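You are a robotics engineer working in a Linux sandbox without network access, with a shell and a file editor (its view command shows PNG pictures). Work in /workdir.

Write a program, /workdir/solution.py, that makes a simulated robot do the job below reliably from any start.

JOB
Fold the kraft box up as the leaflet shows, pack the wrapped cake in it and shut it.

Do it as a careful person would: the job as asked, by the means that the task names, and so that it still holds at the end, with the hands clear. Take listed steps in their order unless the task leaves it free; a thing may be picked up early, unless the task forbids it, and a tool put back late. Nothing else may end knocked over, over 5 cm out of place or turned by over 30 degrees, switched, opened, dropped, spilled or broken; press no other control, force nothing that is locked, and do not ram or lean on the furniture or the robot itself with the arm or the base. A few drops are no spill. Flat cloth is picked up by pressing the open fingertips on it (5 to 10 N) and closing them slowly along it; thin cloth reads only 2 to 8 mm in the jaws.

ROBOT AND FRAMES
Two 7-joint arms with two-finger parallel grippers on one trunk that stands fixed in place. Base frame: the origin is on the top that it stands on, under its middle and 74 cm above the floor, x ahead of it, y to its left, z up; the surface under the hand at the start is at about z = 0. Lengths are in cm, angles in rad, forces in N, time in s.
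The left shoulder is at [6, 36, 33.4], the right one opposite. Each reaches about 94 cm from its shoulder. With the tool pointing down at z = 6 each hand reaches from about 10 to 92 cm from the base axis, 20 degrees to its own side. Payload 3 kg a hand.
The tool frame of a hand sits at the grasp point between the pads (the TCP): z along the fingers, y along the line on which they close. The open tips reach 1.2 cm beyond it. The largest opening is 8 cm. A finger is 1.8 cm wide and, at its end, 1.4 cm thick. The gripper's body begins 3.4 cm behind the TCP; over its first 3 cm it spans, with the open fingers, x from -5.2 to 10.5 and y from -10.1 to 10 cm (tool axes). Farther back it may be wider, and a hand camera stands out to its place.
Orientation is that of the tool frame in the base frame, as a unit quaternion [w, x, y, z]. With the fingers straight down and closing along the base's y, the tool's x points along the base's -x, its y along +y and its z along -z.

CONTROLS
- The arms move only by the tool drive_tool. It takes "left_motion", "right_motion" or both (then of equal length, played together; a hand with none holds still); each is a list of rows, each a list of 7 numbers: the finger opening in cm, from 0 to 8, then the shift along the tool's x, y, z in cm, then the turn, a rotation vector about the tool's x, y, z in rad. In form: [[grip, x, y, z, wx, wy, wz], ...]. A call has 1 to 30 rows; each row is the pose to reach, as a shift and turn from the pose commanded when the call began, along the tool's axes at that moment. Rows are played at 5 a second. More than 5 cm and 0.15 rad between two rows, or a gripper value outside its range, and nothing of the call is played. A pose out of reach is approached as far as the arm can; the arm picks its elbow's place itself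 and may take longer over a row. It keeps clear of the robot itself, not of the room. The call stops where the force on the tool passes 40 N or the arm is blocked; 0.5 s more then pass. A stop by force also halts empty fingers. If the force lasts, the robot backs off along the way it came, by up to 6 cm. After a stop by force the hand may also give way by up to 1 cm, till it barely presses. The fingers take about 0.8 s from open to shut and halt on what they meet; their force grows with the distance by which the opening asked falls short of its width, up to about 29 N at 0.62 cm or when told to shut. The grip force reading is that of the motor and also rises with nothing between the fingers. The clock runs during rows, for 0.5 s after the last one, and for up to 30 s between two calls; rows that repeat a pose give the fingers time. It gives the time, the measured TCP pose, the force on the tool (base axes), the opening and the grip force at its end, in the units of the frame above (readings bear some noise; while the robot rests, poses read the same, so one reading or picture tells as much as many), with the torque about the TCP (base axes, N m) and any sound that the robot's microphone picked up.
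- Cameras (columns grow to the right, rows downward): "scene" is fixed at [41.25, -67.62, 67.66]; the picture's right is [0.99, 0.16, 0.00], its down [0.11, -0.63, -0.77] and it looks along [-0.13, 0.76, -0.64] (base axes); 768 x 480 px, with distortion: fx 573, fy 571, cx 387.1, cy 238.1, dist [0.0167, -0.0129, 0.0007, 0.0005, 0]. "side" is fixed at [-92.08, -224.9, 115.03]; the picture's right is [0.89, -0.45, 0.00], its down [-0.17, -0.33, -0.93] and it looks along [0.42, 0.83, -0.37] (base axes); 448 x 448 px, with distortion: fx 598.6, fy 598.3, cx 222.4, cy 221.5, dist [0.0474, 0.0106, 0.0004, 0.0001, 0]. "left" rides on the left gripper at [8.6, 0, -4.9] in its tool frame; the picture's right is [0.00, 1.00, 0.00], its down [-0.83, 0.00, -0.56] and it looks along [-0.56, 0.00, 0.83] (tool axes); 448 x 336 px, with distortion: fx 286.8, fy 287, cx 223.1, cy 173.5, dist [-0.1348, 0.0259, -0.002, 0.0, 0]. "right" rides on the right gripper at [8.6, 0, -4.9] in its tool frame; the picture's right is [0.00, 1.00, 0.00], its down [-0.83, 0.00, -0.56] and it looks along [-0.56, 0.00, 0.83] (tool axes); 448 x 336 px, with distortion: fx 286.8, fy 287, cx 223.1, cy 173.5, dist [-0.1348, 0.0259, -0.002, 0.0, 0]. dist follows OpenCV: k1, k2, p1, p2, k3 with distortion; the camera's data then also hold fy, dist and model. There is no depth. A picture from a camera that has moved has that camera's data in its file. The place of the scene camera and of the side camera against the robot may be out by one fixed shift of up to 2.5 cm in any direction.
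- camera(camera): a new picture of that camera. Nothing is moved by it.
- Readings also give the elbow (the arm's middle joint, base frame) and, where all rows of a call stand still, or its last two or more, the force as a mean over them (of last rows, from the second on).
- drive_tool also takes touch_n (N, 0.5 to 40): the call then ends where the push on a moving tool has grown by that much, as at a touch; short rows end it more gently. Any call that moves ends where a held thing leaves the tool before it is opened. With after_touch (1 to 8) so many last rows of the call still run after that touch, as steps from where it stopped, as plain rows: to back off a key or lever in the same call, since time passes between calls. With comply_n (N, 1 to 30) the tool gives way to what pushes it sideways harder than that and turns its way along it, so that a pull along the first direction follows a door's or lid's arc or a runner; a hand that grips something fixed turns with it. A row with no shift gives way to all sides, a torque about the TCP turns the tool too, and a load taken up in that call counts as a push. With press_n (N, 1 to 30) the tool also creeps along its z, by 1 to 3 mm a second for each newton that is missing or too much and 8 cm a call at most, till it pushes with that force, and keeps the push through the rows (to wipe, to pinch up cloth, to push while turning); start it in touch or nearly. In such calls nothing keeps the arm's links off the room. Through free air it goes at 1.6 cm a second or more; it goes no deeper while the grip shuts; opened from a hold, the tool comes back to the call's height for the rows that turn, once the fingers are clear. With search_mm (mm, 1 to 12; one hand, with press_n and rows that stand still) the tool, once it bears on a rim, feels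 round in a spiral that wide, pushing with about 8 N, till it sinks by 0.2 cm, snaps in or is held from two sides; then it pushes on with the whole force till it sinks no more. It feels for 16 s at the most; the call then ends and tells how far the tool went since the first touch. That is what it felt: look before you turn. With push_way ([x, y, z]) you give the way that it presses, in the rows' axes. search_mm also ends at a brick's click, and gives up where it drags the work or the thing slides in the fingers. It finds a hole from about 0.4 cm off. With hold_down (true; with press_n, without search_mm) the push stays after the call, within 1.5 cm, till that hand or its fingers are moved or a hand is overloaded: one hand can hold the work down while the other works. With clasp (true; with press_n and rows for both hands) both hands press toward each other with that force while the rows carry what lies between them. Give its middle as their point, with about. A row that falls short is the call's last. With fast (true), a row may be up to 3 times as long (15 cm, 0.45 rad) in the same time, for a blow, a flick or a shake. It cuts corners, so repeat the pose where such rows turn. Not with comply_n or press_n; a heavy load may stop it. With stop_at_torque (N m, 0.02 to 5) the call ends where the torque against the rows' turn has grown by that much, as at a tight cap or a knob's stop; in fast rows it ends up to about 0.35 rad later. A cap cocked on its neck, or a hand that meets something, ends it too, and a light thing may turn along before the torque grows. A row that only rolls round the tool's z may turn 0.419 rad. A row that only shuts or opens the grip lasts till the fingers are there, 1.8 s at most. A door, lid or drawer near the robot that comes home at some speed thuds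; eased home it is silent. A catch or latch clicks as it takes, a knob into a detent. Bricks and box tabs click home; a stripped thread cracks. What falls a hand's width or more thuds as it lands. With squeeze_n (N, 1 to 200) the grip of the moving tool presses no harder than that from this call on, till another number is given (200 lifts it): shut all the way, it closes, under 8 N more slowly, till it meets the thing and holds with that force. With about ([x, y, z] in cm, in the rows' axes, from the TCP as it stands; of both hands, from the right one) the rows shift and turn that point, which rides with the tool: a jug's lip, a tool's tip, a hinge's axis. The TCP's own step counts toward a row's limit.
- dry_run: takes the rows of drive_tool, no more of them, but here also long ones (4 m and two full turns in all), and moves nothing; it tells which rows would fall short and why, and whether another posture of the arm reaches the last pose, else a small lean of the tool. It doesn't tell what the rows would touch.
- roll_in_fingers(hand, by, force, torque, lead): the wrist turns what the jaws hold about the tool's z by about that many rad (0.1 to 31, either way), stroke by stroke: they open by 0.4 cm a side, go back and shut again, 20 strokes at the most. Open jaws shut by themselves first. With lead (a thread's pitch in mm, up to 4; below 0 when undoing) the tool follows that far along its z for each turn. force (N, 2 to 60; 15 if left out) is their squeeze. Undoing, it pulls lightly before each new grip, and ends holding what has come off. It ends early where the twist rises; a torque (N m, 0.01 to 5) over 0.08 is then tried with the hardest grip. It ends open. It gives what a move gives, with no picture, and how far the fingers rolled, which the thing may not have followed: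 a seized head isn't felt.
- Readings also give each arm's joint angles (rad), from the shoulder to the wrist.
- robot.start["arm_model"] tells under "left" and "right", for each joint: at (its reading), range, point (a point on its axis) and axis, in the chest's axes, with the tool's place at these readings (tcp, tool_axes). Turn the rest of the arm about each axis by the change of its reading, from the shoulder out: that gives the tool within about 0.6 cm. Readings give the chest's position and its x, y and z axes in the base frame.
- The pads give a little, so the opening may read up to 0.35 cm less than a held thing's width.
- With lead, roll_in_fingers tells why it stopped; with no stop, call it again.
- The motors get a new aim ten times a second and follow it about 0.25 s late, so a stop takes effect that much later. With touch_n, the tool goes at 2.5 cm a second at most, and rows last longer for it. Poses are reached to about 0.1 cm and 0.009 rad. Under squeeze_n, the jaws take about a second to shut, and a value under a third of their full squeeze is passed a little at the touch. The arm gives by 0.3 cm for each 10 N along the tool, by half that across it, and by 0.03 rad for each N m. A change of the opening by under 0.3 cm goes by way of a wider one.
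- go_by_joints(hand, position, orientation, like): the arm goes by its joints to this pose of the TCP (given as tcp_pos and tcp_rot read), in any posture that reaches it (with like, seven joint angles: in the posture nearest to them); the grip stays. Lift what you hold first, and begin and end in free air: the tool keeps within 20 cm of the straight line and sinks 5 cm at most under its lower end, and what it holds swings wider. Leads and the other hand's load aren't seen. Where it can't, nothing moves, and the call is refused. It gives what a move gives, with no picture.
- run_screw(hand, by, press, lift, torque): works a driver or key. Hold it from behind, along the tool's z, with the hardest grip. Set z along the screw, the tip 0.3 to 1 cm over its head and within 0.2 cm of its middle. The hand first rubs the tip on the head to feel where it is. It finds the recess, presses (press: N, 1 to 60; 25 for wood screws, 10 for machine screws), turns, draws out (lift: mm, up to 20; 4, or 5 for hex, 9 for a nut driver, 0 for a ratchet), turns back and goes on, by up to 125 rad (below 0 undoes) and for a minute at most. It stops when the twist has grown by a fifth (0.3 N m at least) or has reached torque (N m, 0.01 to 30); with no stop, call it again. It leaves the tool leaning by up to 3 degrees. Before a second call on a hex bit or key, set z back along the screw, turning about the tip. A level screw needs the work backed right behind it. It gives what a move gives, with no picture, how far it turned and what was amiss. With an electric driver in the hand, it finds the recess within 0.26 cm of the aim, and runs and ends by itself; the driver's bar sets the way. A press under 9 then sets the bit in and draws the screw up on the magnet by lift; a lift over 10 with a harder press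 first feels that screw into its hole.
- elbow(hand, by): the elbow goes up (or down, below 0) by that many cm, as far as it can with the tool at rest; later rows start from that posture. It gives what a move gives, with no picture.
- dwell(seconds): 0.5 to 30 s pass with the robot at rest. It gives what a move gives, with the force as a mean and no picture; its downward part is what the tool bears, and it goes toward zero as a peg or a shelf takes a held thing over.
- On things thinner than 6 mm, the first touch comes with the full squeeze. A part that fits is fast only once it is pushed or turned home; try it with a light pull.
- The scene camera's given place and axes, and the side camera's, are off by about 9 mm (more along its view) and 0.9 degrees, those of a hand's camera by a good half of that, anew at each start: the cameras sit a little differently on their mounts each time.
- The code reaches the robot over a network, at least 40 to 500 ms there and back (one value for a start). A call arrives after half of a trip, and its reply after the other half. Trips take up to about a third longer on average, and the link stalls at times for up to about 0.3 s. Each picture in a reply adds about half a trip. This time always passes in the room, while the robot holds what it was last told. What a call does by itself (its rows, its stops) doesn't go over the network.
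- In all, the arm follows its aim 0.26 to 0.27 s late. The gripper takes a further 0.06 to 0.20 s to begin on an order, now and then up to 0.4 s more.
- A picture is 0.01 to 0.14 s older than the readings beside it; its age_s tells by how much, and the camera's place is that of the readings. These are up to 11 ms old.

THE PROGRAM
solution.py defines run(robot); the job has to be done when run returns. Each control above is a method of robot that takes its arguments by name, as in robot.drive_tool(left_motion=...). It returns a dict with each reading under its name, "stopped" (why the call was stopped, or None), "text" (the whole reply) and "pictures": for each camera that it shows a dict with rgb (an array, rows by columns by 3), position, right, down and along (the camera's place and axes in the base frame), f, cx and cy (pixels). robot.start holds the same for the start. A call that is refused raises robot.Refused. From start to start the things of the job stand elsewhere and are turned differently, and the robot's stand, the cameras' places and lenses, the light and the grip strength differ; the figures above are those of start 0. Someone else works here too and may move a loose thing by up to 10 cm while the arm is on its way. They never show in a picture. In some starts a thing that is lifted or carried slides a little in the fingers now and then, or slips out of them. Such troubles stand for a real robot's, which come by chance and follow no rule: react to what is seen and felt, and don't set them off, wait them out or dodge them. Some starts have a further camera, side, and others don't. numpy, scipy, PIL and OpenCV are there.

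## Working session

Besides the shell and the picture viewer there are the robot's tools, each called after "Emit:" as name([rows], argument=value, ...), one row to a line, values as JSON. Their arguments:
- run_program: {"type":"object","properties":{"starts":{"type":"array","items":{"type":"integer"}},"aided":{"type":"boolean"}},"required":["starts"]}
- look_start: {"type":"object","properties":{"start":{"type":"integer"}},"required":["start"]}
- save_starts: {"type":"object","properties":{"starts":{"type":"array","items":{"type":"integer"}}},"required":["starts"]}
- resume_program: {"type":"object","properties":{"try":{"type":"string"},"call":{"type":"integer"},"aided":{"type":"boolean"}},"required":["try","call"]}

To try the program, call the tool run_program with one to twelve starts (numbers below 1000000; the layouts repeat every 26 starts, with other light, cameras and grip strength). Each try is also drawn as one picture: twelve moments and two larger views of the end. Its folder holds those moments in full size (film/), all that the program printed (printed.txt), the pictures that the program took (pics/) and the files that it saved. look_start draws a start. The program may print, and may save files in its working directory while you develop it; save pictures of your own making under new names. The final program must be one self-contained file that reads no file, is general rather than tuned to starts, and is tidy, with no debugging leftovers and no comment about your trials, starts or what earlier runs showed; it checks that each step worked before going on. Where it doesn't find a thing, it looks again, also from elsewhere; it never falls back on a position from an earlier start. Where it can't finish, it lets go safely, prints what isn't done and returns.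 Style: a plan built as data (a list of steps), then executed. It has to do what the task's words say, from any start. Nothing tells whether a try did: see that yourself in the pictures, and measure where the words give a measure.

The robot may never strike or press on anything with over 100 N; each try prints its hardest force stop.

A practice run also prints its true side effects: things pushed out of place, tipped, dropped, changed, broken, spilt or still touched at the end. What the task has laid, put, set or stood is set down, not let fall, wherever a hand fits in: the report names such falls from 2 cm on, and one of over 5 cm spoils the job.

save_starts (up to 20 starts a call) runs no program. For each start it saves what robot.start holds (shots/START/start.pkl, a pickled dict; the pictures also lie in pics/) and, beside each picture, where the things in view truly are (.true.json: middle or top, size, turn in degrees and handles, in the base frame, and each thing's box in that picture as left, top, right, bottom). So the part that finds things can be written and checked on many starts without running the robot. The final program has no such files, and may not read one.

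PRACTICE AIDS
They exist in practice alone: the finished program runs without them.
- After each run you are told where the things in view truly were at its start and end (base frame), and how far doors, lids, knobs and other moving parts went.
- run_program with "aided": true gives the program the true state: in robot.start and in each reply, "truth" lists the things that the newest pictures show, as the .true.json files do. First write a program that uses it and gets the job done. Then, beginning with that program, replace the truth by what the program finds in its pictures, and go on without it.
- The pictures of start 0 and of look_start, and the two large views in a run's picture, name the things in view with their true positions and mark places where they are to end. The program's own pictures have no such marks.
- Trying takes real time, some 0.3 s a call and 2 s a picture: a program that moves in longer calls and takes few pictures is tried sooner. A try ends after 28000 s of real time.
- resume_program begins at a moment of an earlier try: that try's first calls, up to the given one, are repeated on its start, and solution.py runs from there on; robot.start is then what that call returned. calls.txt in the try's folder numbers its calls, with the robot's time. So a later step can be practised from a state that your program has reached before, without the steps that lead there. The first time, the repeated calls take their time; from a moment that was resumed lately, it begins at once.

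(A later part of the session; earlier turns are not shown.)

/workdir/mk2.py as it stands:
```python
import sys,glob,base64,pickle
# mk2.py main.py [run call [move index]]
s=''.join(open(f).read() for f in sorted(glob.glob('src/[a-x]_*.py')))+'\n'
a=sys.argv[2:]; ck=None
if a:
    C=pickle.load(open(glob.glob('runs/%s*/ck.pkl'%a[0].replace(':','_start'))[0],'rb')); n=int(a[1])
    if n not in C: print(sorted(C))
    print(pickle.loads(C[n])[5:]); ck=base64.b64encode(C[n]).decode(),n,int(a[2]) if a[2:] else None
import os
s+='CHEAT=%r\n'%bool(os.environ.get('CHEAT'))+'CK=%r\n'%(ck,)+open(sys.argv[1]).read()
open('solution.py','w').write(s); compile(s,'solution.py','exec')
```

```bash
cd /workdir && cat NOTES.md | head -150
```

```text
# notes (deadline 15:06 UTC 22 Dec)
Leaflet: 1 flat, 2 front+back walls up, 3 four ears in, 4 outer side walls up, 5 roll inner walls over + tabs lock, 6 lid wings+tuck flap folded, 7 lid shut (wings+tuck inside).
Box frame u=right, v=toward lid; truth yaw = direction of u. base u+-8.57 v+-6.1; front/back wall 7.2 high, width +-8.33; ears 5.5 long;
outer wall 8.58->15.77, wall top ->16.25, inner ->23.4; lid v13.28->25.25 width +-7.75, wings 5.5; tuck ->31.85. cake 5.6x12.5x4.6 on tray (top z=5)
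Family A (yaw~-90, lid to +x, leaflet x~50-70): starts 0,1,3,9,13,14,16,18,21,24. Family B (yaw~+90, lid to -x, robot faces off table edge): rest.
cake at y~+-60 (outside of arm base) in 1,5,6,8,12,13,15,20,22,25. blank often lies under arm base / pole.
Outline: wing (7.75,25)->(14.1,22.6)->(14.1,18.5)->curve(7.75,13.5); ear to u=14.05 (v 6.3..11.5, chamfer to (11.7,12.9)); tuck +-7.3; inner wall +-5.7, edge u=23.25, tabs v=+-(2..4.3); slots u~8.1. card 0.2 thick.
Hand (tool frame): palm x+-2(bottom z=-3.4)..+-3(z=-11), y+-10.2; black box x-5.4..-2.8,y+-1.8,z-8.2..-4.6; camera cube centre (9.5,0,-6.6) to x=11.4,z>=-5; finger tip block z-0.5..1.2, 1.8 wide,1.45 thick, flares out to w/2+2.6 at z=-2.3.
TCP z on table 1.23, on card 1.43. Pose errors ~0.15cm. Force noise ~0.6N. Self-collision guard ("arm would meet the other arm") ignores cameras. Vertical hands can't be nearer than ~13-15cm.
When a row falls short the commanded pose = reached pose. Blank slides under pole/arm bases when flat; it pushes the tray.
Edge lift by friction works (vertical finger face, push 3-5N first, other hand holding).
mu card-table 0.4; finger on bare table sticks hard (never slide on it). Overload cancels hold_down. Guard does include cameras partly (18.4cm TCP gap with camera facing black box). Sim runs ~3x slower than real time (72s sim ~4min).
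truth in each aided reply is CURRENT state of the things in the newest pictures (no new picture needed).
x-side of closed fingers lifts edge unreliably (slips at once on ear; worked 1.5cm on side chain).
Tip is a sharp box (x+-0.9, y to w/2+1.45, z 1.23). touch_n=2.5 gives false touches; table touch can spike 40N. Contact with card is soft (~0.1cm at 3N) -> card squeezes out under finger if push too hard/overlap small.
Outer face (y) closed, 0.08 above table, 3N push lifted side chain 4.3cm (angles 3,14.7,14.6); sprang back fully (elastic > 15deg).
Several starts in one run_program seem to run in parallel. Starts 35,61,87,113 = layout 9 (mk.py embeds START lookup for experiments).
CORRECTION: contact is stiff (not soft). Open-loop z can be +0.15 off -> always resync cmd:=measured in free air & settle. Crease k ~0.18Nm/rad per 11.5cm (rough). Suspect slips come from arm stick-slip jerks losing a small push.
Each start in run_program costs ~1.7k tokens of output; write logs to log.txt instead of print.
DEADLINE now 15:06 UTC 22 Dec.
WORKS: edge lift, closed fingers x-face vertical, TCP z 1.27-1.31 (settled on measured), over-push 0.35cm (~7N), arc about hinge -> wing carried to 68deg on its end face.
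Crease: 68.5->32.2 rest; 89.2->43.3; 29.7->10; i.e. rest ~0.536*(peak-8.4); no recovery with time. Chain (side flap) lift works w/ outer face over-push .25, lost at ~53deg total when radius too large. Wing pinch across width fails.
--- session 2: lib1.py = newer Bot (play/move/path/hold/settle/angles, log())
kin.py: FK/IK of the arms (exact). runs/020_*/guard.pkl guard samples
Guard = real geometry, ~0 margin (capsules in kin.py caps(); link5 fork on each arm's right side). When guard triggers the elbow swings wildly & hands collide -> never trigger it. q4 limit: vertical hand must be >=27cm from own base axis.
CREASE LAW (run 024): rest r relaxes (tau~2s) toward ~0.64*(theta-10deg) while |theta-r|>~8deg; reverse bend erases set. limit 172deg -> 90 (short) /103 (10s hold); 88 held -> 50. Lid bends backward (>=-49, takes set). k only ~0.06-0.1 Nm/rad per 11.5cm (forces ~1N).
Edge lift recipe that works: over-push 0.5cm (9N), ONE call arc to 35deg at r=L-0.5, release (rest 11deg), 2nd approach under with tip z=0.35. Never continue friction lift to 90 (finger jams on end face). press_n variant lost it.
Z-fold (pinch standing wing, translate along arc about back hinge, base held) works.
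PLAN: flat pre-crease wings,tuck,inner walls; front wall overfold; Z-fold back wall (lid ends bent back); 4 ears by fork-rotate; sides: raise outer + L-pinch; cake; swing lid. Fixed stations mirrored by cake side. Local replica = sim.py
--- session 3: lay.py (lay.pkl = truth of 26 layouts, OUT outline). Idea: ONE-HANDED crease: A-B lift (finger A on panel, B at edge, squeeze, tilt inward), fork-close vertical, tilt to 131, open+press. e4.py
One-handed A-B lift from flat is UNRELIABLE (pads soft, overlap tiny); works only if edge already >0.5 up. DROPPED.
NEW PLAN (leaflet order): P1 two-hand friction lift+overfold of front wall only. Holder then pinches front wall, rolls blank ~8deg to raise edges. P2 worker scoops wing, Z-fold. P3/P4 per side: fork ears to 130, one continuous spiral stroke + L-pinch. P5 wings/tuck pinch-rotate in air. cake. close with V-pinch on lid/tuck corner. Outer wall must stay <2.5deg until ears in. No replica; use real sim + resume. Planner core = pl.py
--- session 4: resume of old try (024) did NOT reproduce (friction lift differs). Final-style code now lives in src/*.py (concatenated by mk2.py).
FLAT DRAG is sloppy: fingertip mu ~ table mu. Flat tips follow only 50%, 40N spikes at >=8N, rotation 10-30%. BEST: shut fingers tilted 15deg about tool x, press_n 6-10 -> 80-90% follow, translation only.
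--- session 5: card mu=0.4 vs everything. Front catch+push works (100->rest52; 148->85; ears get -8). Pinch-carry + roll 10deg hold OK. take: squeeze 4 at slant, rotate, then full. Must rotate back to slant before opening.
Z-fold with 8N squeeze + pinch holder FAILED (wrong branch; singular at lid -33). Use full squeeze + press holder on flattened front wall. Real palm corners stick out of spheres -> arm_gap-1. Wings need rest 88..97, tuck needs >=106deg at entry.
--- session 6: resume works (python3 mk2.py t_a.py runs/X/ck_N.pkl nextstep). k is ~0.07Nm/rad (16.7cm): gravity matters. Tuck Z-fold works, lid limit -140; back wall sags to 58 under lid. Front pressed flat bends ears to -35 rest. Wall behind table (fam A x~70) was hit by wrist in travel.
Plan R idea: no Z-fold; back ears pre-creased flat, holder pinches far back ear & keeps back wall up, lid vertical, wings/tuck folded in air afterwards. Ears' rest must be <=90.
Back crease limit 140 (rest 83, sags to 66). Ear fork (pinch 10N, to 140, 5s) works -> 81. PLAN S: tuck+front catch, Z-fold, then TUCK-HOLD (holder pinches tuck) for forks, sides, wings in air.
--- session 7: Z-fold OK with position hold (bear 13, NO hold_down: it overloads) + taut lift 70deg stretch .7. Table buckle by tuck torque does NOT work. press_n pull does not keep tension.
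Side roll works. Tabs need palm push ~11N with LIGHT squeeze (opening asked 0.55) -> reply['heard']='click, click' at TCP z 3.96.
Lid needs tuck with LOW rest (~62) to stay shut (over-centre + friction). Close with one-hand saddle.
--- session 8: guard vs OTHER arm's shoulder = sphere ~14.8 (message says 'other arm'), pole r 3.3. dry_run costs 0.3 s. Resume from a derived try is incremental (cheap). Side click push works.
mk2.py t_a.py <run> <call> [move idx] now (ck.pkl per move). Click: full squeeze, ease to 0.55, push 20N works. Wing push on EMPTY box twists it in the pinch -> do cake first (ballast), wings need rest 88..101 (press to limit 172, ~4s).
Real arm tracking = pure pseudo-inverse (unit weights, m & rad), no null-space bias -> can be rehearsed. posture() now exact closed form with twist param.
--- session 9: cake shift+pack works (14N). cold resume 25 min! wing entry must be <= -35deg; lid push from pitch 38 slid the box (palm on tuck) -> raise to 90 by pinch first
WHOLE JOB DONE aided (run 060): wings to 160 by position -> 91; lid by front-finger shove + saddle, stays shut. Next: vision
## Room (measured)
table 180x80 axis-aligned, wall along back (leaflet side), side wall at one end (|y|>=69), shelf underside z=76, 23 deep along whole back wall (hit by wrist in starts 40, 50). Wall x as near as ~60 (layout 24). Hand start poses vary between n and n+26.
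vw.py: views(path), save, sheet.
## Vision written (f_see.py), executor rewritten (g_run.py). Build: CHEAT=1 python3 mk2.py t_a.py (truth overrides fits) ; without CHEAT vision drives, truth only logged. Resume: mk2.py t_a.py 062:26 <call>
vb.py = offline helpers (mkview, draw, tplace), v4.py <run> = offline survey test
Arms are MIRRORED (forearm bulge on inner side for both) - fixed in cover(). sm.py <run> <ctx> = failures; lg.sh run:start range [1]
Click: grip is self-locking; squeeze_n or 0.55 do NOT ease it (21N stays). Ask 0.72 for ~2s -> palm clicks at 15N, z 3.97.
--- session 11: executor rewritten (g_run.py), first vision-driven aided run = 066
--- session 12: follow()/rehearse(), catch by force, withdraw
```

```bash
cd /workdir && (nohup python3 cs.py 7 23 10 2 12 24 > cs.txt 2>&1 &) ; python3 mk2.py t_a.py; cat src/a_geo.py src/b_arm.py
```

```text
import re
from contextlib import suppress
from functools import partial
from itertools import groupby, product

import cv2
import numpy as np
from scipy import ndimage, optimize, sparse
from scipy.linalg import block_diag
from scipy.sparse.csgraph import dijkstra
from scipy.spatial import cKDTree
from scipy.spatial.transform import Rotation

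rad, norm = np.radians, np.linalg.norm
EU, EV, UP = np.eye(3)
SIDE = {'left': 1, 'right': -1}
OTHER = {'left': 'right', 'right': 'left'}


class Failed(Exception):
    """A step did not do what it should."""


class Blocked(Failed):
    """There is no room for a move."""


class Refused(Failed):
    """The robot did not take a call."""


# ---------------------------------------------------------------- geometry

def vec(*x):
    return np.array(x, float)


def unit(v):
    return v / np.maximum(norm(v, axis=-1, keepdims=True), 1e-9)


def dot(a, b):
    return (a * b).sum(-1, keepdims=True)


def cos(degrees):
    return np.cos(rad(degrees))


def sin(degrees):
    return np.sin(rad(degrees))


def wrap(angle):
    return (angle + np.pi) % (2 * np.pi) - np.pi


def turn(rotvec):
    return Rotation.from_rotvec(rotvec).as_matrix()


def rotvec(R):
    return Rotation.from_matrix(R).as_rotvec()


def yawed(yaw):
    c, s, o = np.cos(yaw), np.sin(yaw), np.zeros_like(yaw)
    return np.stack([c, -s, o, s, c, o, o, o, o + 1], -1).reshape(np.shape(yaw) + (3, 3))


def tool(z, x):
    """Tool axes with the fingers along z and the camera on the side of x."""
    z = unit(np.asarray(z, float))
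    x = unit(x - z * (x @ z))
    return np.c_[x, np.cross(z, x), z]


def placed(place, points):
    """Points of a thing that stands at place (x, y, yaw), in the base frame; place may be an array."""
    return points @ np.swapaxes(yawed(place[..., 2]), -1, -2) + (place * [1, 1, 0])[..., None, :]


def posed(place, p, R):
    """A tool pose given in the frame of a thing at place, in the base frame."""
    Z = yawed(place[..., 2])
    return Z @ p + place * [1, 1, 0], Z @ R


def strides(a, b, step, angle=0.14):
    """The number of steps that the way from one waypoint (position, axes, opening) to another takes."""
    return max(1, int(np.ceil(max(norm(b[0] - a[0]) / step, norm(rotvec(a[1].T @ b[1])) / angle) - 1e-6)))


def between(a, b, count):
    """Waypoints in even steps from one waypoint to another."""
    spin, shares = rotvec(a[1].T @ b[1]), np.arange(1, count + 1) / count
    return [(a[0] + k * (b[0] - a[0]), a[1] @ turn(k * spin), a[2] + k * (b[2] - a[2])) for k in shares]


def apart(a, b):
    """How far two places of the box are from each other, at about its walls."""
    return norm([*(a - b)[:2], 12 * wrap(a[2] - b[2])])


def around(corners, step):
    """Points along a closed outline, at most step apart."""
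    corners = np.asarray(corners, float)
    return np.concatenate([np.linspace(a, b, int(np.ceil(norm(b - a) / step)), endpoint=False)
                           for a, b in zip(corners, np.roll(corners, -1, 0))])


def rect(u0, u1, v0, v1):
    return [(u0, v0), (u1, v0), (u1, v1), (u0, v1)]


# ---------------------------------------------------------------- the card
# Box frame: the middle of the base, u to the right, v toward the lid, z up.

CARD = 0.2
HALF_U, HALF_V, WALL = 8.58, 6.1, 7.18
EAR_U, TOP, INNER = 8.33, 0.48, 7.0
LID_V, LID, WING_U, WING, TUCK = HALF_V + WALL, 11.97, 7.75, 6.35, 6.6
TRAY, CAKE, LEAFLET = vec(13, 19, 1.2), vec(5.6, 12.5, 4.6), vec(42, 19.3, 26.5)
CAKE_GRIP, TRAY_FLOOR = 4.15, 0.4


def cut_panels():
    """Each panel of the flat blank: its parent, a point on its crease, its way out, its outline."""
    tuck_v, top_u = LID_V + LID, HALF_U + WALL
    tuck = [(7.35, 0), (7.35, 4.9), (6.8, 6.15), (5.5, TUCK + 0.1)]
    panels = {
        'base': (None, None, None, rect(-HALF_U, HALF_U, -HALF_V, HALF_V)),
        'front': ('base', -HALF_V * EV, -EV, rect(-EAR_U, EAR_U, -LID_V, -HALF_V)),
        'back': ('base', HALF_V * EV, EV, rect(-EAR_U, EAR_U, HALF_V, LID_V)),
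        'lid': ('back', LID_V * EV, EV, rect(-WING_U, WING_U, LID_V, tuck_v)),
        'tuck': ('lid', tuck_v * EV, EV, [(s * u, tuck_v + v) for s in (1, -1) for u, v in tuck[::s]])}
    ear = [(EAR_U, 6.3), (14, 6.3), (14, 11.5), (11.7, 12.9), (EAR_U, 13.1)]
    wing = [(WING_U, 13.5), (10, 14.1), (12, 15.6), (14.15, 18.4), (14.15, 22.5), (WING_U, 24.9)]
    inner = [(top_u + TOP + u, v) for u, v in ((0, -5.9), (INNER, -5.55), (INNER, 5.55), (0, 5.9))]
    for s in (1, -1):
        for name, parent, crease, outline in (
                ('front ear', 'front', EAR_U, [(u, -v) for u, v in ear]),
                ('back ear', 'back', EAR_U, ear),
                ('wing', 'lid', WING_U, wing),
                ('outer', 'base', HALF_U, rect(HALF_U, top_u, -HALF_V, HALF_V)),
                ('top', ('outer', s), top_u, rect(top_u, top_u + TOP, -HALF_V, HALF_V)),
                ('inner', ('top', s), top_u + TOP, inner)):
            panels[name, s] = (parent, s * crease * EU, s * EU, [(s * u, v) for u, v in outline])
    return panels


PANELS = cut_panels()


def hinged(angles):
    """Turn and shift of every panel from its flat place, for crease angles in degrees."""
    frames = {}
    for name, (parent, crease, way, _) in PANELS.items():
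        R, t = np.eye(3), CARD / 2 * UP
        if parent:
            R, t = frames[parent]
            bend = turn(np.cross(way, UP) * rad(angles.get(name, 0)))
            R, t = R @ bend, t + R @ (crease - bend @ crease)
        frames[name] = R, t
    return frames


def folded(angles):
    """Corners of every panel in the box frame."""
    return {name: np.pad(PANELS[name][3], ((0, 0), (0, 1))) @ R.T + t for name, (R, t) in hinged(angles).items()}


def card_points(*states):
    """Points along the card's edges, in all of the given states of its creases."""
    points = np.concatenate([around(c, 2.5) for angles in states for c in folded(angles).values()])
    return points[np.unique(np.round(points / 2.0), axis=0, return_index=True)[1]]


# ---------------------------------------------------------------- the arms

HAND = np.array(
    [(0, 0, 0, 1.6), (0, 0, -2.6, 2.4)]
    + [(0, y, z, 3.0) for y in (-7.4, -3.7, 0, 3.7, 7.4) for z in (-6.2, -9)]
    + [(-3.6, 0, -6.6, 2.4), (5, 0, -8, 1.9), (7.4, 0, -7.3, 1.9), (9.7, 0, -6.6, 2.1)]
    + [(0, 0, -14, 4.6), (0, 0, -18, 4.6), (0, 0, -22, 4.9), (0, 0, -25, 5.5)])
RADII = np.r_[HAND[:, 3], 4.8, 5.4, 6.2, 5.6, 5.2, 6.5, 6.5, 6.5, 7, 6.5, 6.5]
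SWAY = np.r_[0.5 + 0 * HAND[:, 3], 0.5, 0.5, 0.5, 0.6, 0.7, 1, 1, 1.2, 1.2, 1, 0.7]
LOWEST, HIGHEST = vec(-2.8, -1.65, -2.8, 0.75, -2.75, -0.5, -3.54), vec(2.8, 1.65, 2.8, 3.03, 2.75, 3, 1.97)
LEVER, ARM_LEVER = vec(10, 10, 10, 30, 10, 15, 15), vec(55, 55, 35, 45, 25, 25, 11)
LINKS = np.array([(0, 0, 0), (0, 0, 0), (0, 0, 31.6), (8.25, 0, 0), (-8.25, 0, 38.4), (0, 0, 0), (-8.8, 0, 10.7)])


def shoulder(hand):
    return vec(6, 36 * SIDE[hand], 33.4)


def cover(hand, p, R, elbow, wrist, fore, y6):
    """Centres of the spheres that cover an arm; fore runs along the forearm and y6 along the wrist's hinge."""
    S, mid, bulge = shoulder(hand), wrist - 22 * fore, -SIDE[hand] * y6
    links = [(p - 20.7 * R[..., 2] + wrist) / 2, wrist, *(wrist + (8 - k / 12) * bulge - k * fore for k in (0, 6, 12)),
             mid, (2 * mid + elbow) / 3, (mid + 2 * elbow) / 3, elbow, (2 * elbow + S) / 3, (elbow + 2 * S) / 3]
    return np.concatenate([p[..., None, :] + HAND[:, :3] @ np.swapaxes(R, -1, -2), np.stack(links, -2)], -2)


def linked(hand, q):
    """Tool poses for rows of joint angles, and each joint's place, frame and axis."""
    p, R, joints = shoulder(hand), np.eye(3), []
    for i, link in enumerate(LINKS):
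        axis = EV if i % 2 else -SIDE[hand] * UP
        p, R = p + R @ link, R @ turn(q[:, i:i + 1] * axis)
        joints.append((p, R, R @ axis))
    return p + 10 * R[..., 2], R, joints


def forward(hand, q):
    """Tool poses and covering spheres for rows of joint angles."""
    p, R, joints = linked(hand, q)
    return p, R, cover(hand, p, R, joints[3][0], joints[4][0], joints[4][1][..., 2], joints[4][1][..., 1])


def follow(hand, q, p, R):
    """Rows of joint angles after the tool has been driven to poses close by: the arm takes the least change of its joints."""
    for _ in range(2):
        at, axes, joints = linked(hand, q)
        J = np.stack([np.c_[np.cross(axis, at - point) / 100, axis] for point, _, axis in joints], -1)
        miss = np.c_[(p - at) / 100, rotvec(R @ np.swapaxes(axes, 1, 2))]
        q = q + dot(np.swapaxes(J, 1, 2), np.linalg.solve(J @ np.swapaxes(J, 1, 2) + 1e-5 * np.eye(6), miss[..., None]).swapaxes(1, 2))[..., 0]
    return q


def spun(v, axis, angle):
    along = dot(v, axis) * axis
    return along + np.cos(angle) * (v - along) + np.sin(angle) * np.cross(axis, v)


def spare_reach(q):
    """How far joint angles are from the ends of their ranges, roughly in cm at the tool."""
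    return np.minimum((q - LOWEST) * LEVER, (HIGHEST - q) * LEVER).min(-1)


def posture(hand, p, R):
    """The elbow-up posture for tool poses: joint angles, spare reach, spheres."""
    s, S, x, z = SIDE[hand], shoulder(hand), R[..., 0], R[..., 2]
    a, b = np.hypot(31.6, 8.25), np.hypot(38.4, 8.25)
    lead_a, lead_b = np.arctan2(8.25, 31.6), np.arctan2(8.25, 38.4)
    flange = p - 20.7 * z
    offset = ahead = unit(np.cross(z, np.cross(UP, flange - S)))
    aside = np.cross(ahead, z)
    for last in (False, False, False, True):
        wrist = flange - 8.8 * offset
        d = wrist - S
        out, D = unit(d * [1, 1, 0]), np.clip(norm(d, axis=-1, keepdims=True), 8, 71.5)
        q2 = np.arctan2(dot(d, out), d[..., 2:]) - np.arccos((a * a + D * D - b * b) / (2 * a * D)) - lead_a
        q4 = np.pi + lead_a + lead_b - np.arccos((a * a + b * b - D * D) / (2 * a * b))
        fore = out * np.sin(q2 + q4) + UP * np.cos(q2 + q4)
        if not last:
            u, v = dot(fore, ahead), dot(fore, aside)
            offset = unit(v * aside + ahead * (u + (0.3 - np.minimum(u, 0)) * np.maximum(1 - (v / 0.4) ** 2, 0)))
    line, y6 = unit(d), np.cross(offset, z)
    level = dot(fore, line) * dot(line, y6)
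    u, v = dot(fore, y6) - level, dot(np.cross(line, fore), y6)
    share = -level / np.maximum(np.hypot(u, v), 1e-9)
    swing = np.arctan2(v, u) - np.copysign(np.arccos(np.clip(share, -1, 1)), v)
    fore, y4, upper, bent = (spun(w, line, swing) for w in (
        fore, np.cross(UP, out), *(out * np.sin(k) + UP * np.cos(k) for k in (q2, q2 + lead_a))))
    y2 = unit(np.cross(UP, upper + 1e-6 * out))
    y2 = y2 * np.copysign(1, dot(y2, y4))
    q = np.concatenate([
        s * np.arctan2(y2[..., :1], y2[..., 1:2]), np.arctan2(dot(upper, np.cross(y2, UP)), upper[..., 2:]),
        -s * np.arctan2(dot(y4, np.cross(upper, y2)), dot(y4, y2)), q4,
        -s * np.arctan2(dot(y6, np.cross(fore, y4)), dot(y6, y4)), np.arctan2(dot(fore, offset), dot(fore, z)),
        wrap(-s * np.arctan2(dot(x, y6), -dot(x, offset)) + 0.785) - 0.785], -1)
    spare = np.minimum.reduce([spare_reach(q), 10 * (1 - abs(swing[..., 0])), 20 * (0.97 - abs(share[..., 0]))])
    return q, spare, cover(hand, p, R, S + a * bent, wrist, fore, y6)


def arm_gap(P, Q, radii=RADII):
    """Least gap between two arms' spheres."""
    d = (P * P).sum(-1)[..., :, None] + (Q * Q).sum(-1)[..., None, :] - 2 * P @ np.swapaxes(Q, -1, -2)
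    return (np.sqrt(np.maximum(d, 0)) - radii[:, None] - radii).min((-1, -2))


def body_gap(P, own=0):
    """Distance of points to the robot's mast and its arms' columns, but for the column on side own."""
    x, y, z = P[..., 0], P[..., 1], P[..., 2]
    d = np.minimum(np.maximum(np.hypot(np.maximum(x, np.minimum(0, x + 8)), y) - 5.5, z - 11),
                   np.hypot((x + 0.4 * np.maximum(z - 8, 0)) * 0.93, y) - np.interp(z, [12, 22], [3.3, 5.4]))
    for s in (1, -1):
        d = np.minimum(d, np.maximum(np.hypot(np.maximum(x - 6, np.minimum(0, x + 1)), y - 36 * s) - 9.3, z - 14))
        if s != own:
            r = np.hypot(x - 6, y - 36 * s)
            d = np.minimum(d, np.minimum(np.maximum(r - 7.5, z - 33), np.hypot(r, z - 33.4) - 14.8))
    return d


def block_gap(P, place, size, sloped=False):
    """Distance of points to a block on the table; a sloped one leans back along its y."""
    X = (P - place * [1, 1, 0]) @ yawed(place[2])
    u, v, w = abs(X[..., 0]) - size[0] / 2, abs(X[..., 1]) - size[1] / 2, X[..., 2] - size[2]
    d = np.sqrt(np.maximum(u, 0) ** 2 + np.maximum(v, 0) ** 2 + np.maximum(w, 0) ** 2)
    d = d + np.minimum(np.maximum(np.maximum(u, v), w), 0)
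    return np.maximum(d, 0.46 * X[..., 2] - 0.89 * (X[..., 1] + size[1] / 2)) if sloped else d
```

```bash
cd /workdir && cat src/c_ops.py
```

```text
# ---------------------------------------------------------------- the folds, as data
# A fold is a list of moves in the box frame. A move is (kind, paths, options); paths gives each of the
# roles 'work' and 'hold' its waypoints (position, axes, opening).

TIP, FINGER_X, FINGER_Y = 1.23, 0.9, 1.45
BOTH = 1, -1
PINCHES = {'front': [(0, 0, 1), (0, 0, -1), (1, 30, 1), (-1, 30, 1)],
           'tuck': [(0, 0, 1), (0, 0, -1), (1, 25, 1), (-1, 25, 1), (1, 25, -1), (-1, 25, -1)]}
PRESSES = [(u, v, yaw) for u, v in ((0, 0), (0, 19), (0, -9.5), (12, 0), (-12, 0), (19.5, 0), (-19.5, 0))
           for yaw in (0, 90, 180, 270)]
# Ways to hold the blank down beside the working hand: turn, lean, side of the camera, sideways shift.
STAYS = sorted({(s * yaw, lean, flip, s * off) for s in BOTH for yaw, lean, flips, off in (
    (0, 10, BOTH, 0), (0, 25, BOTH, 0), (0, 40, [-1], 0), (30, 10, BOTH, 0), (30, 40, [-1], 0),
    (30, 40, [-1], -3.5), (55, 25, BOTH, 0), (55, 25, [1], -3.5)) for flip in flips})


def move(kind, options=None, **paths):
    return kind, {role: p if isinstance(p, list) else [p] for role, p in paths.items()}, options or {}


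def pause(seconds):
    return move('wait', dict(seconds=seconds))


def fold(moves, states, after, grasp=None, ground=(), mishaps=()):
    """states: the crease angles that the card passes through; after: those it ends with, or else mishaps;
    grasp: how the other hand holds the box meanwhile; ground: points that need the table under them."""
    return dict(moves=moves, states=states, after=after, grasp=grasp, mishaps=mishaps,
                ground=np.array([(u, v, 0) for u, v in [*rect(-6, 6, -4, 4), *ground]], float))


def rest(angle):
    """The angle that a crease springs back to."""
    return round(0.62 * (angle - 10))


def shifted(way, by, opening=None):
    return way[0] + by, way[1], way[2] if opening is None else opening


def backed(way, by, opening=None):
    return shifted(way, -by * way[1][:, 2], opening)


def on_panel(angles, name, point, z, x, opening=0):
    """A waypoint that is fixed to a panel; point, z and x are given as the blank lies flat."""
    R, t = hinged(angles)[name]
    return R @ point + t, R @ tool(z, x), opening


def chain(back, pitch, heading):
    """Crease angles from the slopes of the back wall, the lid and the tuck flap."""
    return {'back': back, 'lid': pitch - back, 'tuck': heading - pitch}


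def while_held(state, flap):
    if flap == 'front':
        return {'front': 90}
    if state.get('back', 0) < 30:
        return chain(0, 0, 68)
    return chain(84, 3, 68)


def pinch_way(angles, flap, end, lean, flip):
    """The jaws on a raised flap: at its middle, or toward one end and leaning away over it."""
    _, crease, way, _ = PANELS[flap]
    depth, off = (6.6 if end else 6.3, 5.5) if flap == 'front' else (5.1 if end else 4.7, 4.3)
    along = (end or 1) * EU
    return on_panel(angles, flap, crease + depth * way + end * off * EU, -sin(lean) * along - cos(lean) * way, flip * along)


def press_way(u, v, yaw):
    """An edge of the shut fingers on the flat card."""
    R = tool(-UP, vec(cos(yaw), sin(yaw), 0)) @ turn(rad(15) * EU)
    return vec(u, v, CARD) - R @ vec(0, FINGER_Y, TIP), R, 0


def grasp_way(state, grasp):
    return press_way(*grasp) if grasp in PRESSES else pinch_way(while_held(state, grasp[0]), *grasp)


def pinch_path(state, grasp):
    """The waypoints from a free flap to the flap as it is held; the first has the jaws at a slant that they can take."""
    flap, held = grasp[0], while_held(state, grasp[0])
    free = {name: state.get(name, 0) for name in held}
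    slope = sum(free.values())
    near = {**free, flap: free[flap] + np.clip(slope, 62, 105) - slope}
    path = [pinch_way({n: near[n] + k * (held[n] - near[n]) for n in held}, *grasp) for k in np.linspace(0, 1, 5)]
    return [(pinch_way(free, *grasp)[0], *path[0][1:]), *path]


def hand_gap(way, points):
    """Gap between the body of a hand and raised points of the card."""
    centres, points = way[0] + HAND[2:, :3] @ way[1].T, points[points[:, 2] > 1]
    return (cKDTree(points).query(centres)[0] - HAND[2:, 3]).min()


def rolled(way, side, angle, pivot):
    """A waypoint that rides on the box as its one side is lifted about a line pivot cm toward the other."""
    R, at = turn(-side * rad(angle) * EV), -side * pivot * EU
    return at + R @ (way[0] - at), R @ way[1], way[2]


def nose_on(angles, name, along, flip):
    """Gives the waypoints that put the side of the shut fingers behind a flap, r cm from its crease."""
    parent, crease, way, _ = PANELS[name]
    Rp, tp = hinged(angles)[parent]

    def nose(angle, r, lean=22, lift=0.0):
        R = tool(-sin(lean) * way - cos(lean) * UP, flip * way)
        corner = (r * cos(angle) + 0.1 * sin(angle)) * way + (r * sin(angle) - 0.1 * cos(angle) + lift) * UP
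        return Rp @ (crease + along + corner - R @ vec(-flip * FINGER_X, 0, TIP)) + tp, Rp @ R, 0

    return nose


def jaws_at(way, flip, point, across, lean, opening):
    """Jaws that close along way and lean out along it; point lies on the line of their tips, across cm beyond its middle."""
    z, y = -sin(lean) * way - cos(lean) * UP, cos(lean) * way - sin(lean) * UP
    return point - TIP * z - across * y, tool(z, flip * np.cross(way, UP)), opening


def astride(way, flip, near, far):
    """Jaws that have one fingertip on each of two points."""
    lean = np.degrees(np.arctan2(near[2] - far[2], (far - near) @ way))
    return jaws_at(way, flip, (near + far) / 2, 0, lean, norm(far - near))


def leave(nose, angle):
    return move('go', work=[nose(a, 4.5) for a in np.linspace(angle - 20, angle / 2 - 15, 4)] + [nose(angle / 2 - 5, 11, 10)])


def lift_flap(state, name, share, flip, how):
    """Hold the blank down; catch the edge of a flap with the side of the fingers and push the flap upright."""
    _, crease, way, _ = PANELS[name]
    edge, goal, along = (WALL, 105, 6 * share) if name == 'front' else (TUCK, 112, 4.4 * share)
    hold_turn, hold_lean, hold_flip, off = how
    off *= -way[1]
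    if state.get(name, 0) > 35 or abs(along + off) > 6.1:
        return None
    nose, away = nose_on({}, name, along * EU, flip), yawed(rad(hold_turn)) @ -way
    R = tool(-sin(hold_lean) * away - cos(hold_lean) * UP, hold_flip * away)
    stay = crease + (along + off) * EU - 11.2 * way + CARD * UP - R @ vec(hold_flip * FINGER_X, 0, TIP), R, 4
    catch = [move('enter', work=nose(0, edge + 1.5, lift=10))] if state.get(name, 0) > 10 else [
        move('enter', work=nose(0, edge + 0.9, 0, 7)),
        move('settle', work=[nose(0, edge + 0.8, 0, lift) for lift in (0.7, 0.25, 0.05)]),
        move('catch', dict(force=12.5), work=nose(0, edge - 0.65, 0, 0.05)),
        move('go', work=[nose(a, edge - 0.65, 0, 0.05) for a in np.linspace(7, 42, 6)]),
        move('go', work=nose(0, edge + 1.5, 10, 5))]
    over = [nose(a, np.interp(a, [9, 50, 100], [edge - 0.6, edge - 2, 3.8])) for a in np.linspace(9, goal, goal // 7)]
    moves = [move('enter', hold=shifted(stay, 7 * UP)), move('press', dict(force=27), hold=stay), *catch,
             move('go', work=[nose(9, edge + 1.2), *over]), pause(4), leave(nose, goal), move('go', hold=shifted(stay, 8 * UP))]
    states = [{**state, name: a} for a in (0, 45, 90, goal)]
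    if hand_gap(stay, card_points(*states[1:])) > 0.8:
        return fold(moves, states[:3], {name: rest(goal)}, None, [(crease + k * way)[:2] for k in (3, -12)], [{name: 22}])


def raise_walls(state, pinch, along, flip):
    """Fold the front wall flat and hold the base by it; push the lid up to it by the tuck flap, so the back wall folds."""
    grasp, nose = ('tuck', *pinch), nose_on({}, 'front', along * EU, flip)

    def tuck(back, pitch, heading):
        return pinch_way(chain(back, pitch, heading), *grasp)

    def taut(angle):
        return shifted(tuck(angle, angle, 56 + 0.6 * angle), vec(0, 0.7, 0.5 * sin(angle)))

    over = [(b, max(b - 136, -12), 62) for b in (60, 75, 90, 105, 120, 130, 138)]
    moves = [
        move('enter', work=nose(30, WALL + 0.8, 3, 7)),
        move('go', work=[nose(30, WALL + 0.8, 3, -0.8), *(nose(a, WALL, 3, -1.2) for a in (45, 60, 75, 90))]
             + [nose(a, 5, (a - 84) / 3) for a in range(100, 151, 10)]),
        move('bear', dict(force=13), work=[]),
        move('go', dict(step=2.5), hold=[taut(a) for a in (3, 3, 3, 10, 20, 30, 40, 50, 60, 70)]),
        pause(4),
        move('go', dict(step=4.9), hold=[*map(taut, (60, 50, 40, 30, 20, 12)), tuck(27, 1, 58)]),
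        move('go', dict(step=1), hold=tuck(45, -12, 60)),
        move('go', dict(step=1.5), hold=[tuck(*k) for k in over]),
        pause(5),
        move('go', hold=[tuck(b, 3, 68) for b in (120, 105, 84)]),
        move('lift', work=[]),
        move('go', work=[nose(a, 4.5, (a - 80) / 3) for a in (145, 120, 95, 80)] + [nose(85, 11, 0)])]
    front = {'front': 95, **{('front ear', s): -35 for s in BOTH}}
    after = {**front, **chain(66, -11, 49)}
    states = [state, {**state, 'front': 90, **chain(70, 70, 98)}, {**state, **after}]
    if state.get('back', 0) < 50:
        return fold(moves, states, after, grasp, [(0, 6)], [front, {**front, **chain(25, -15, 48)}, after])


def turn_ear(state, pinch, wall, s, flip):
    """Take an ear between the fingers from above and turn it well past square."""
    name, w = (wall + ' ear', s), 1 if wall == 'back' else -1
    now = state.get(name, 0)

    def fork(angle, opening=0, lift=0):
        point = vec(s * (EAR_U + 4.2), w * (HALF_V + 5.4 + lift), 0)
        return on_panel({wall: 88, name: angle}, name, point, -w * EV, flip * s * EU, opening)

    moves = [
        move('go', hold=pinch_way(chain(87, 3, 68), 'tuck', *pinch)),
        move('enter', work=fork(now, 5, 8)),
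        move('go', work=fork(now, 5)),
        move('pinch', dict(force=10), work=fork(now)),
        move('carry', work=[fork(a) for a in np.linspace(now, 140, 10)[1:]]),
        pause(5),
        move('go', work=[fork(a) for a in (125, 110, 95, 82)] + [fork(82, 2.5)] * 3 + [fork(82, 2.5, 6)])]
    if now < 65 and state.get(('outer', s), 0) < 80:
        return fold(moves, [{**state, **while_held(state, 'tuck')}], {name: 81}, ('tuck', *pinch), mishaps=[{name: 35}])


def roll_side(state, pinch, s, flip):
    """Tip the box to get under a side's three panels, curl them over the ears and squeeze the inner wall home."""
    def at(u, z):
        return vec(s * u, 0, z)

    def inner(outer, heading, r):
        mid = (outer + heading) / 2
        return at(HALF_U + WALL * cos(outer) + TOP * cos(mid) + r * cos(heading) + 0.1 * sin(heading),
                  0.1 + WALL * sin(outer) + TOP * sin(mid) + r * sin(heading) - 0.1 * cos(heading))

    def vee(outer, heading, r, height):
        return astride(s * EU, flip, inner(outer, heading, r), at(HALF_U + height * cos(outer) + 0.1, 0.1 + height * sin(outer)))

    jaws = partial(jaws_at, s * EU, flip)
    grasp = ('tuck', *pinch)
    stay = pinch_way(chain(83, 22, 75), *grasp)
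    lifts = [(8, jaws(at(21, 3.5), 4, 30, 8)), (4, jaws(at(20.6, 5), 4, 30, 8)), (0, jaws(inner(24, 42, 5.2), 4, 28, 8))]
    curl = [jaws(inner(o, h, 5), g / 2, 25, g) for o, h, g in ((36, 62, 8), (48, 84, 7), (60, 108, 6), (72, 132, 5), (82, 155, 4))]
    again = [jaws(inner(o, h, 5), -3.5 - FINGER_Y, 40, 7) for o, h in ((45, 85), (58, 110), (68, 132))]
    squeeze = [vee(*k) for k in ((76, 152, 4.5, 5.7), (85, 180, 4.3, 5), (89, 210, 4.3, 4), (90, 240, 4.3, 3.3), (90, 258, 4.3, 3.1))]
    home = jaws(at(HALF_U - TOP / 2, 3.4), 0, 0, 0.1)
    behind = [jaws(at(20, 15), -5, 35, 7), jaws(at(19, 10), -5, 40, 7)]
    scoop = [
        move('go', hold=[stay, rolled(stay, s, 10, 11)]),
        move('travel', work=jaws(at(26.5, 9), 4, 30, 8)),
        move('settle', work=jaws(at(24.5, 4.5), 4, 30, 8)),
        move('go', dict(step=1.5), work=[jaws(at(23, 1.6), 4, 30, 8), jaws(at(21.1, 1.6), 4, 30, 8)]),
        move('go', dict(step=1.5), work=[w for _, w in lifts], hold=[rolled(stay, s, a, 11) for a, _ in lifts]),
        *[move('go', dict(step=1.5), work=w) for w in curl],
        pause(2),
        move('go', work=[curl[-2], curl[-3], jaws(at(17, 11), 3.5, 25, 7), jaws(at(19, 16), 3.5, 30, 7), *behind])]
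    moves = [
        *(scoop if state.get(('outer', s), 0) < 35 else [move('go', hold=stay), move('travel', work=behind[1])]),
        *[move('go', dict(step=1.5), work=w) for w in again],
        *[move('go', dict(step=1), work=w) for w in squeeze],
        move('click', work=home),
        move('go', work=[shifted(home, 0, 3), shifted(home, 0, 3), shifted(home, 9 * UP, 3)]),
        move('go', hold=grasp_way(state, grasp))]
    held = {**state, **while_held(state, 'tuck')}
    shut = {'back': 85, 'lid': -85, 'front': 85, **{(name, s): 90 for name in ('outer', 'top', 'inner', 'front ear', 'back ear')}}
    mishaps = [dict(zip([('outer', s), ('top', s), ('inner', s)], angles))
               for angles in ((20, 8, 3), (48, 22, 5), (50, 30, 60), (79, 65, 110))]
    if state.get(('outer', s), 0) < 80:
        states = [held, {**held, ('outer', s): 10}, {**held, ('outer', s): 40, ('top', s): 15}]
        return fold(moves, states, shut, grasp, mishaps=mishaps)


def fold_wing(state, pinch, s, flip):
    """Hold the lid out level by the tuck flap, and push a wing so far over that it springs back to square."""
    held, name = {**state, **while_held(state, 'tuck')}, ('wing', s)
    nose = nose_on(held, name, 17.3 * EV, flip)
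    over = [nose(a, 4.2, np.interp(a, [30, 90, 160], [45, 25, 19])) for a in np.linspace(-20, 160, 16)]
    under = [nose(a, r, 45) for a, r in ((-25, WING + 2.5), (-35, WING + 0.7), (-38, 5.3))]
    moves = [move('enter', work=nose(0, WING + 2.5, 45, 4)), move('go', dict(step=2), work=under + over),
             pause(4), leave(nose, 160)]
    if state.get(name, 0) < 85:
        return fold(moves, [held, {**held, name: 90}], {name: 93}, ('tuck', *pinch), mishaps=[{name: 45}])


def cake_grip(along, flip, lean=0, askew=0):
    """The jaws across the cake, in the cake's frame."""
    return vec(0, along, CAKE_GRIP), yawed(rad(askew)) @ tool(-UP, flip * EV) @ turn(rad(lean) * EV), 8


def lower_cake(state, flip):
    """Set the cake down in the middle of the box."""
    grip = vec(0, 0.1, CARD + CAKE_GRIP), tool(-UP, flip * EU), 0
    moves = [move('travel', work=shifted(grip, 9.5 * UP)), move('set down', work=shifted(grip, 0, 6.6)),
             move('go', work=shifted(grip, 11 * UP, 6.6))]
    if 'cake' not in state:
        return fold(moves, [state], {'cake': 1})


def shut_lid(state, flip):
    """Swing the lid up by its tuck flap; then ride it down between the jaws, which bend the flap in behind the front wall."""
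    def out(angle):
        return vec(0, cos(angle), sin(angle))

    def on_lid(pitch, from_end):
        return vec(0, HALF_V, 0.1) + WALL * out(85) + (LID - from_end) * out(pitch) + 0.1 * out(pitch - 90)

    def on_tuck(pitch, bend, r, off=0.0):
        return on_lid(pitch, 0) - 0.1 * out(pitch - 90) + r * out(pitch + bend) + (0.1 + off) * out(pitch + bend - 90)

    def shove(pitch, bend, r, lean):
        off = FINGER_Y / 2 * abs(sin(pitch + bend + lean))
        return jaws_at(EV, flip, on_tuck(pitch, bend, r, off), -4 - FINGER_Y / 2, lean, 8)

    def ride(pitch, bend, from_end, r):
        return astride(EV, flip, on_tuck(pitch, bend, r), on_lid(pitch, from_end))

    def push(pitch, from_end, lean):
        return jaws_at(EV, flip, on_lid(pitch, from_end), 4, lean, 8)

    def slowly(*ways):
        return [move('go', dict(step=0.7), work=list(ways))]

    swing = [shove(p, 57 + p / 10, np.interp(p, [0, 70, 106], [3.8, 4.3, 5.6]), max(25, 40 - p / 3)) for p in range(2, 107, 13)]
    behind = shifted(swing[0], 2.5 * EV)
    moves = [
        move('enter', work=backed(behind, 7)),
        move('go', work=behind),
        *slowly(*swing),
        *slowly(*(ride(*k) for k in ((114, 70, 3.4, 5.2), (120, 82, 4.2, 5.3), (125, 96, 4.6, 5.3), (129, 109, 4.8, 5.3)))),
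        pause(3),
        *slowly(*(ride(pitch, 109, 4.8, 5.3) for pitch in (135, 141, 146))),
        *slowly(ride(153, 107, 5.5, 4.1)),
        *slowly(*(push(*k) for k in ((158, 6, -6), (165, 5.5, 0), (172, 4, 0)))),
        move('touch', dict(force=6), work=push(184, 3, 0)),
        pause(8),
        move('go', work=shifted(push(180, 3, 0), 9 * UP))]
    after = {'lid': 95, 'tuck': 85}
    if state['back'] + state['lid'] < 170:
        states = [state, {**state, 'lid': 5}, {**state, **after}]
        return fold(moves, states, after, mishaps=[{'lid': angle} for angle in (-40, 0, 35, 65)])


def above_table(job):
    ways = [way for _, paths, _ in job['moves'] for path in paths.values() for way in path]
    return min((p[2] + HAND[2:, :3] @ R[2] - HAND[2:, 3]).min() for p, R, _ in ways) > 0


def variants(build, state, *choices):
    return [dict(job, choice=c) for c in product(*choices) if (job := build(state, *c)) and above_table(job)]
```

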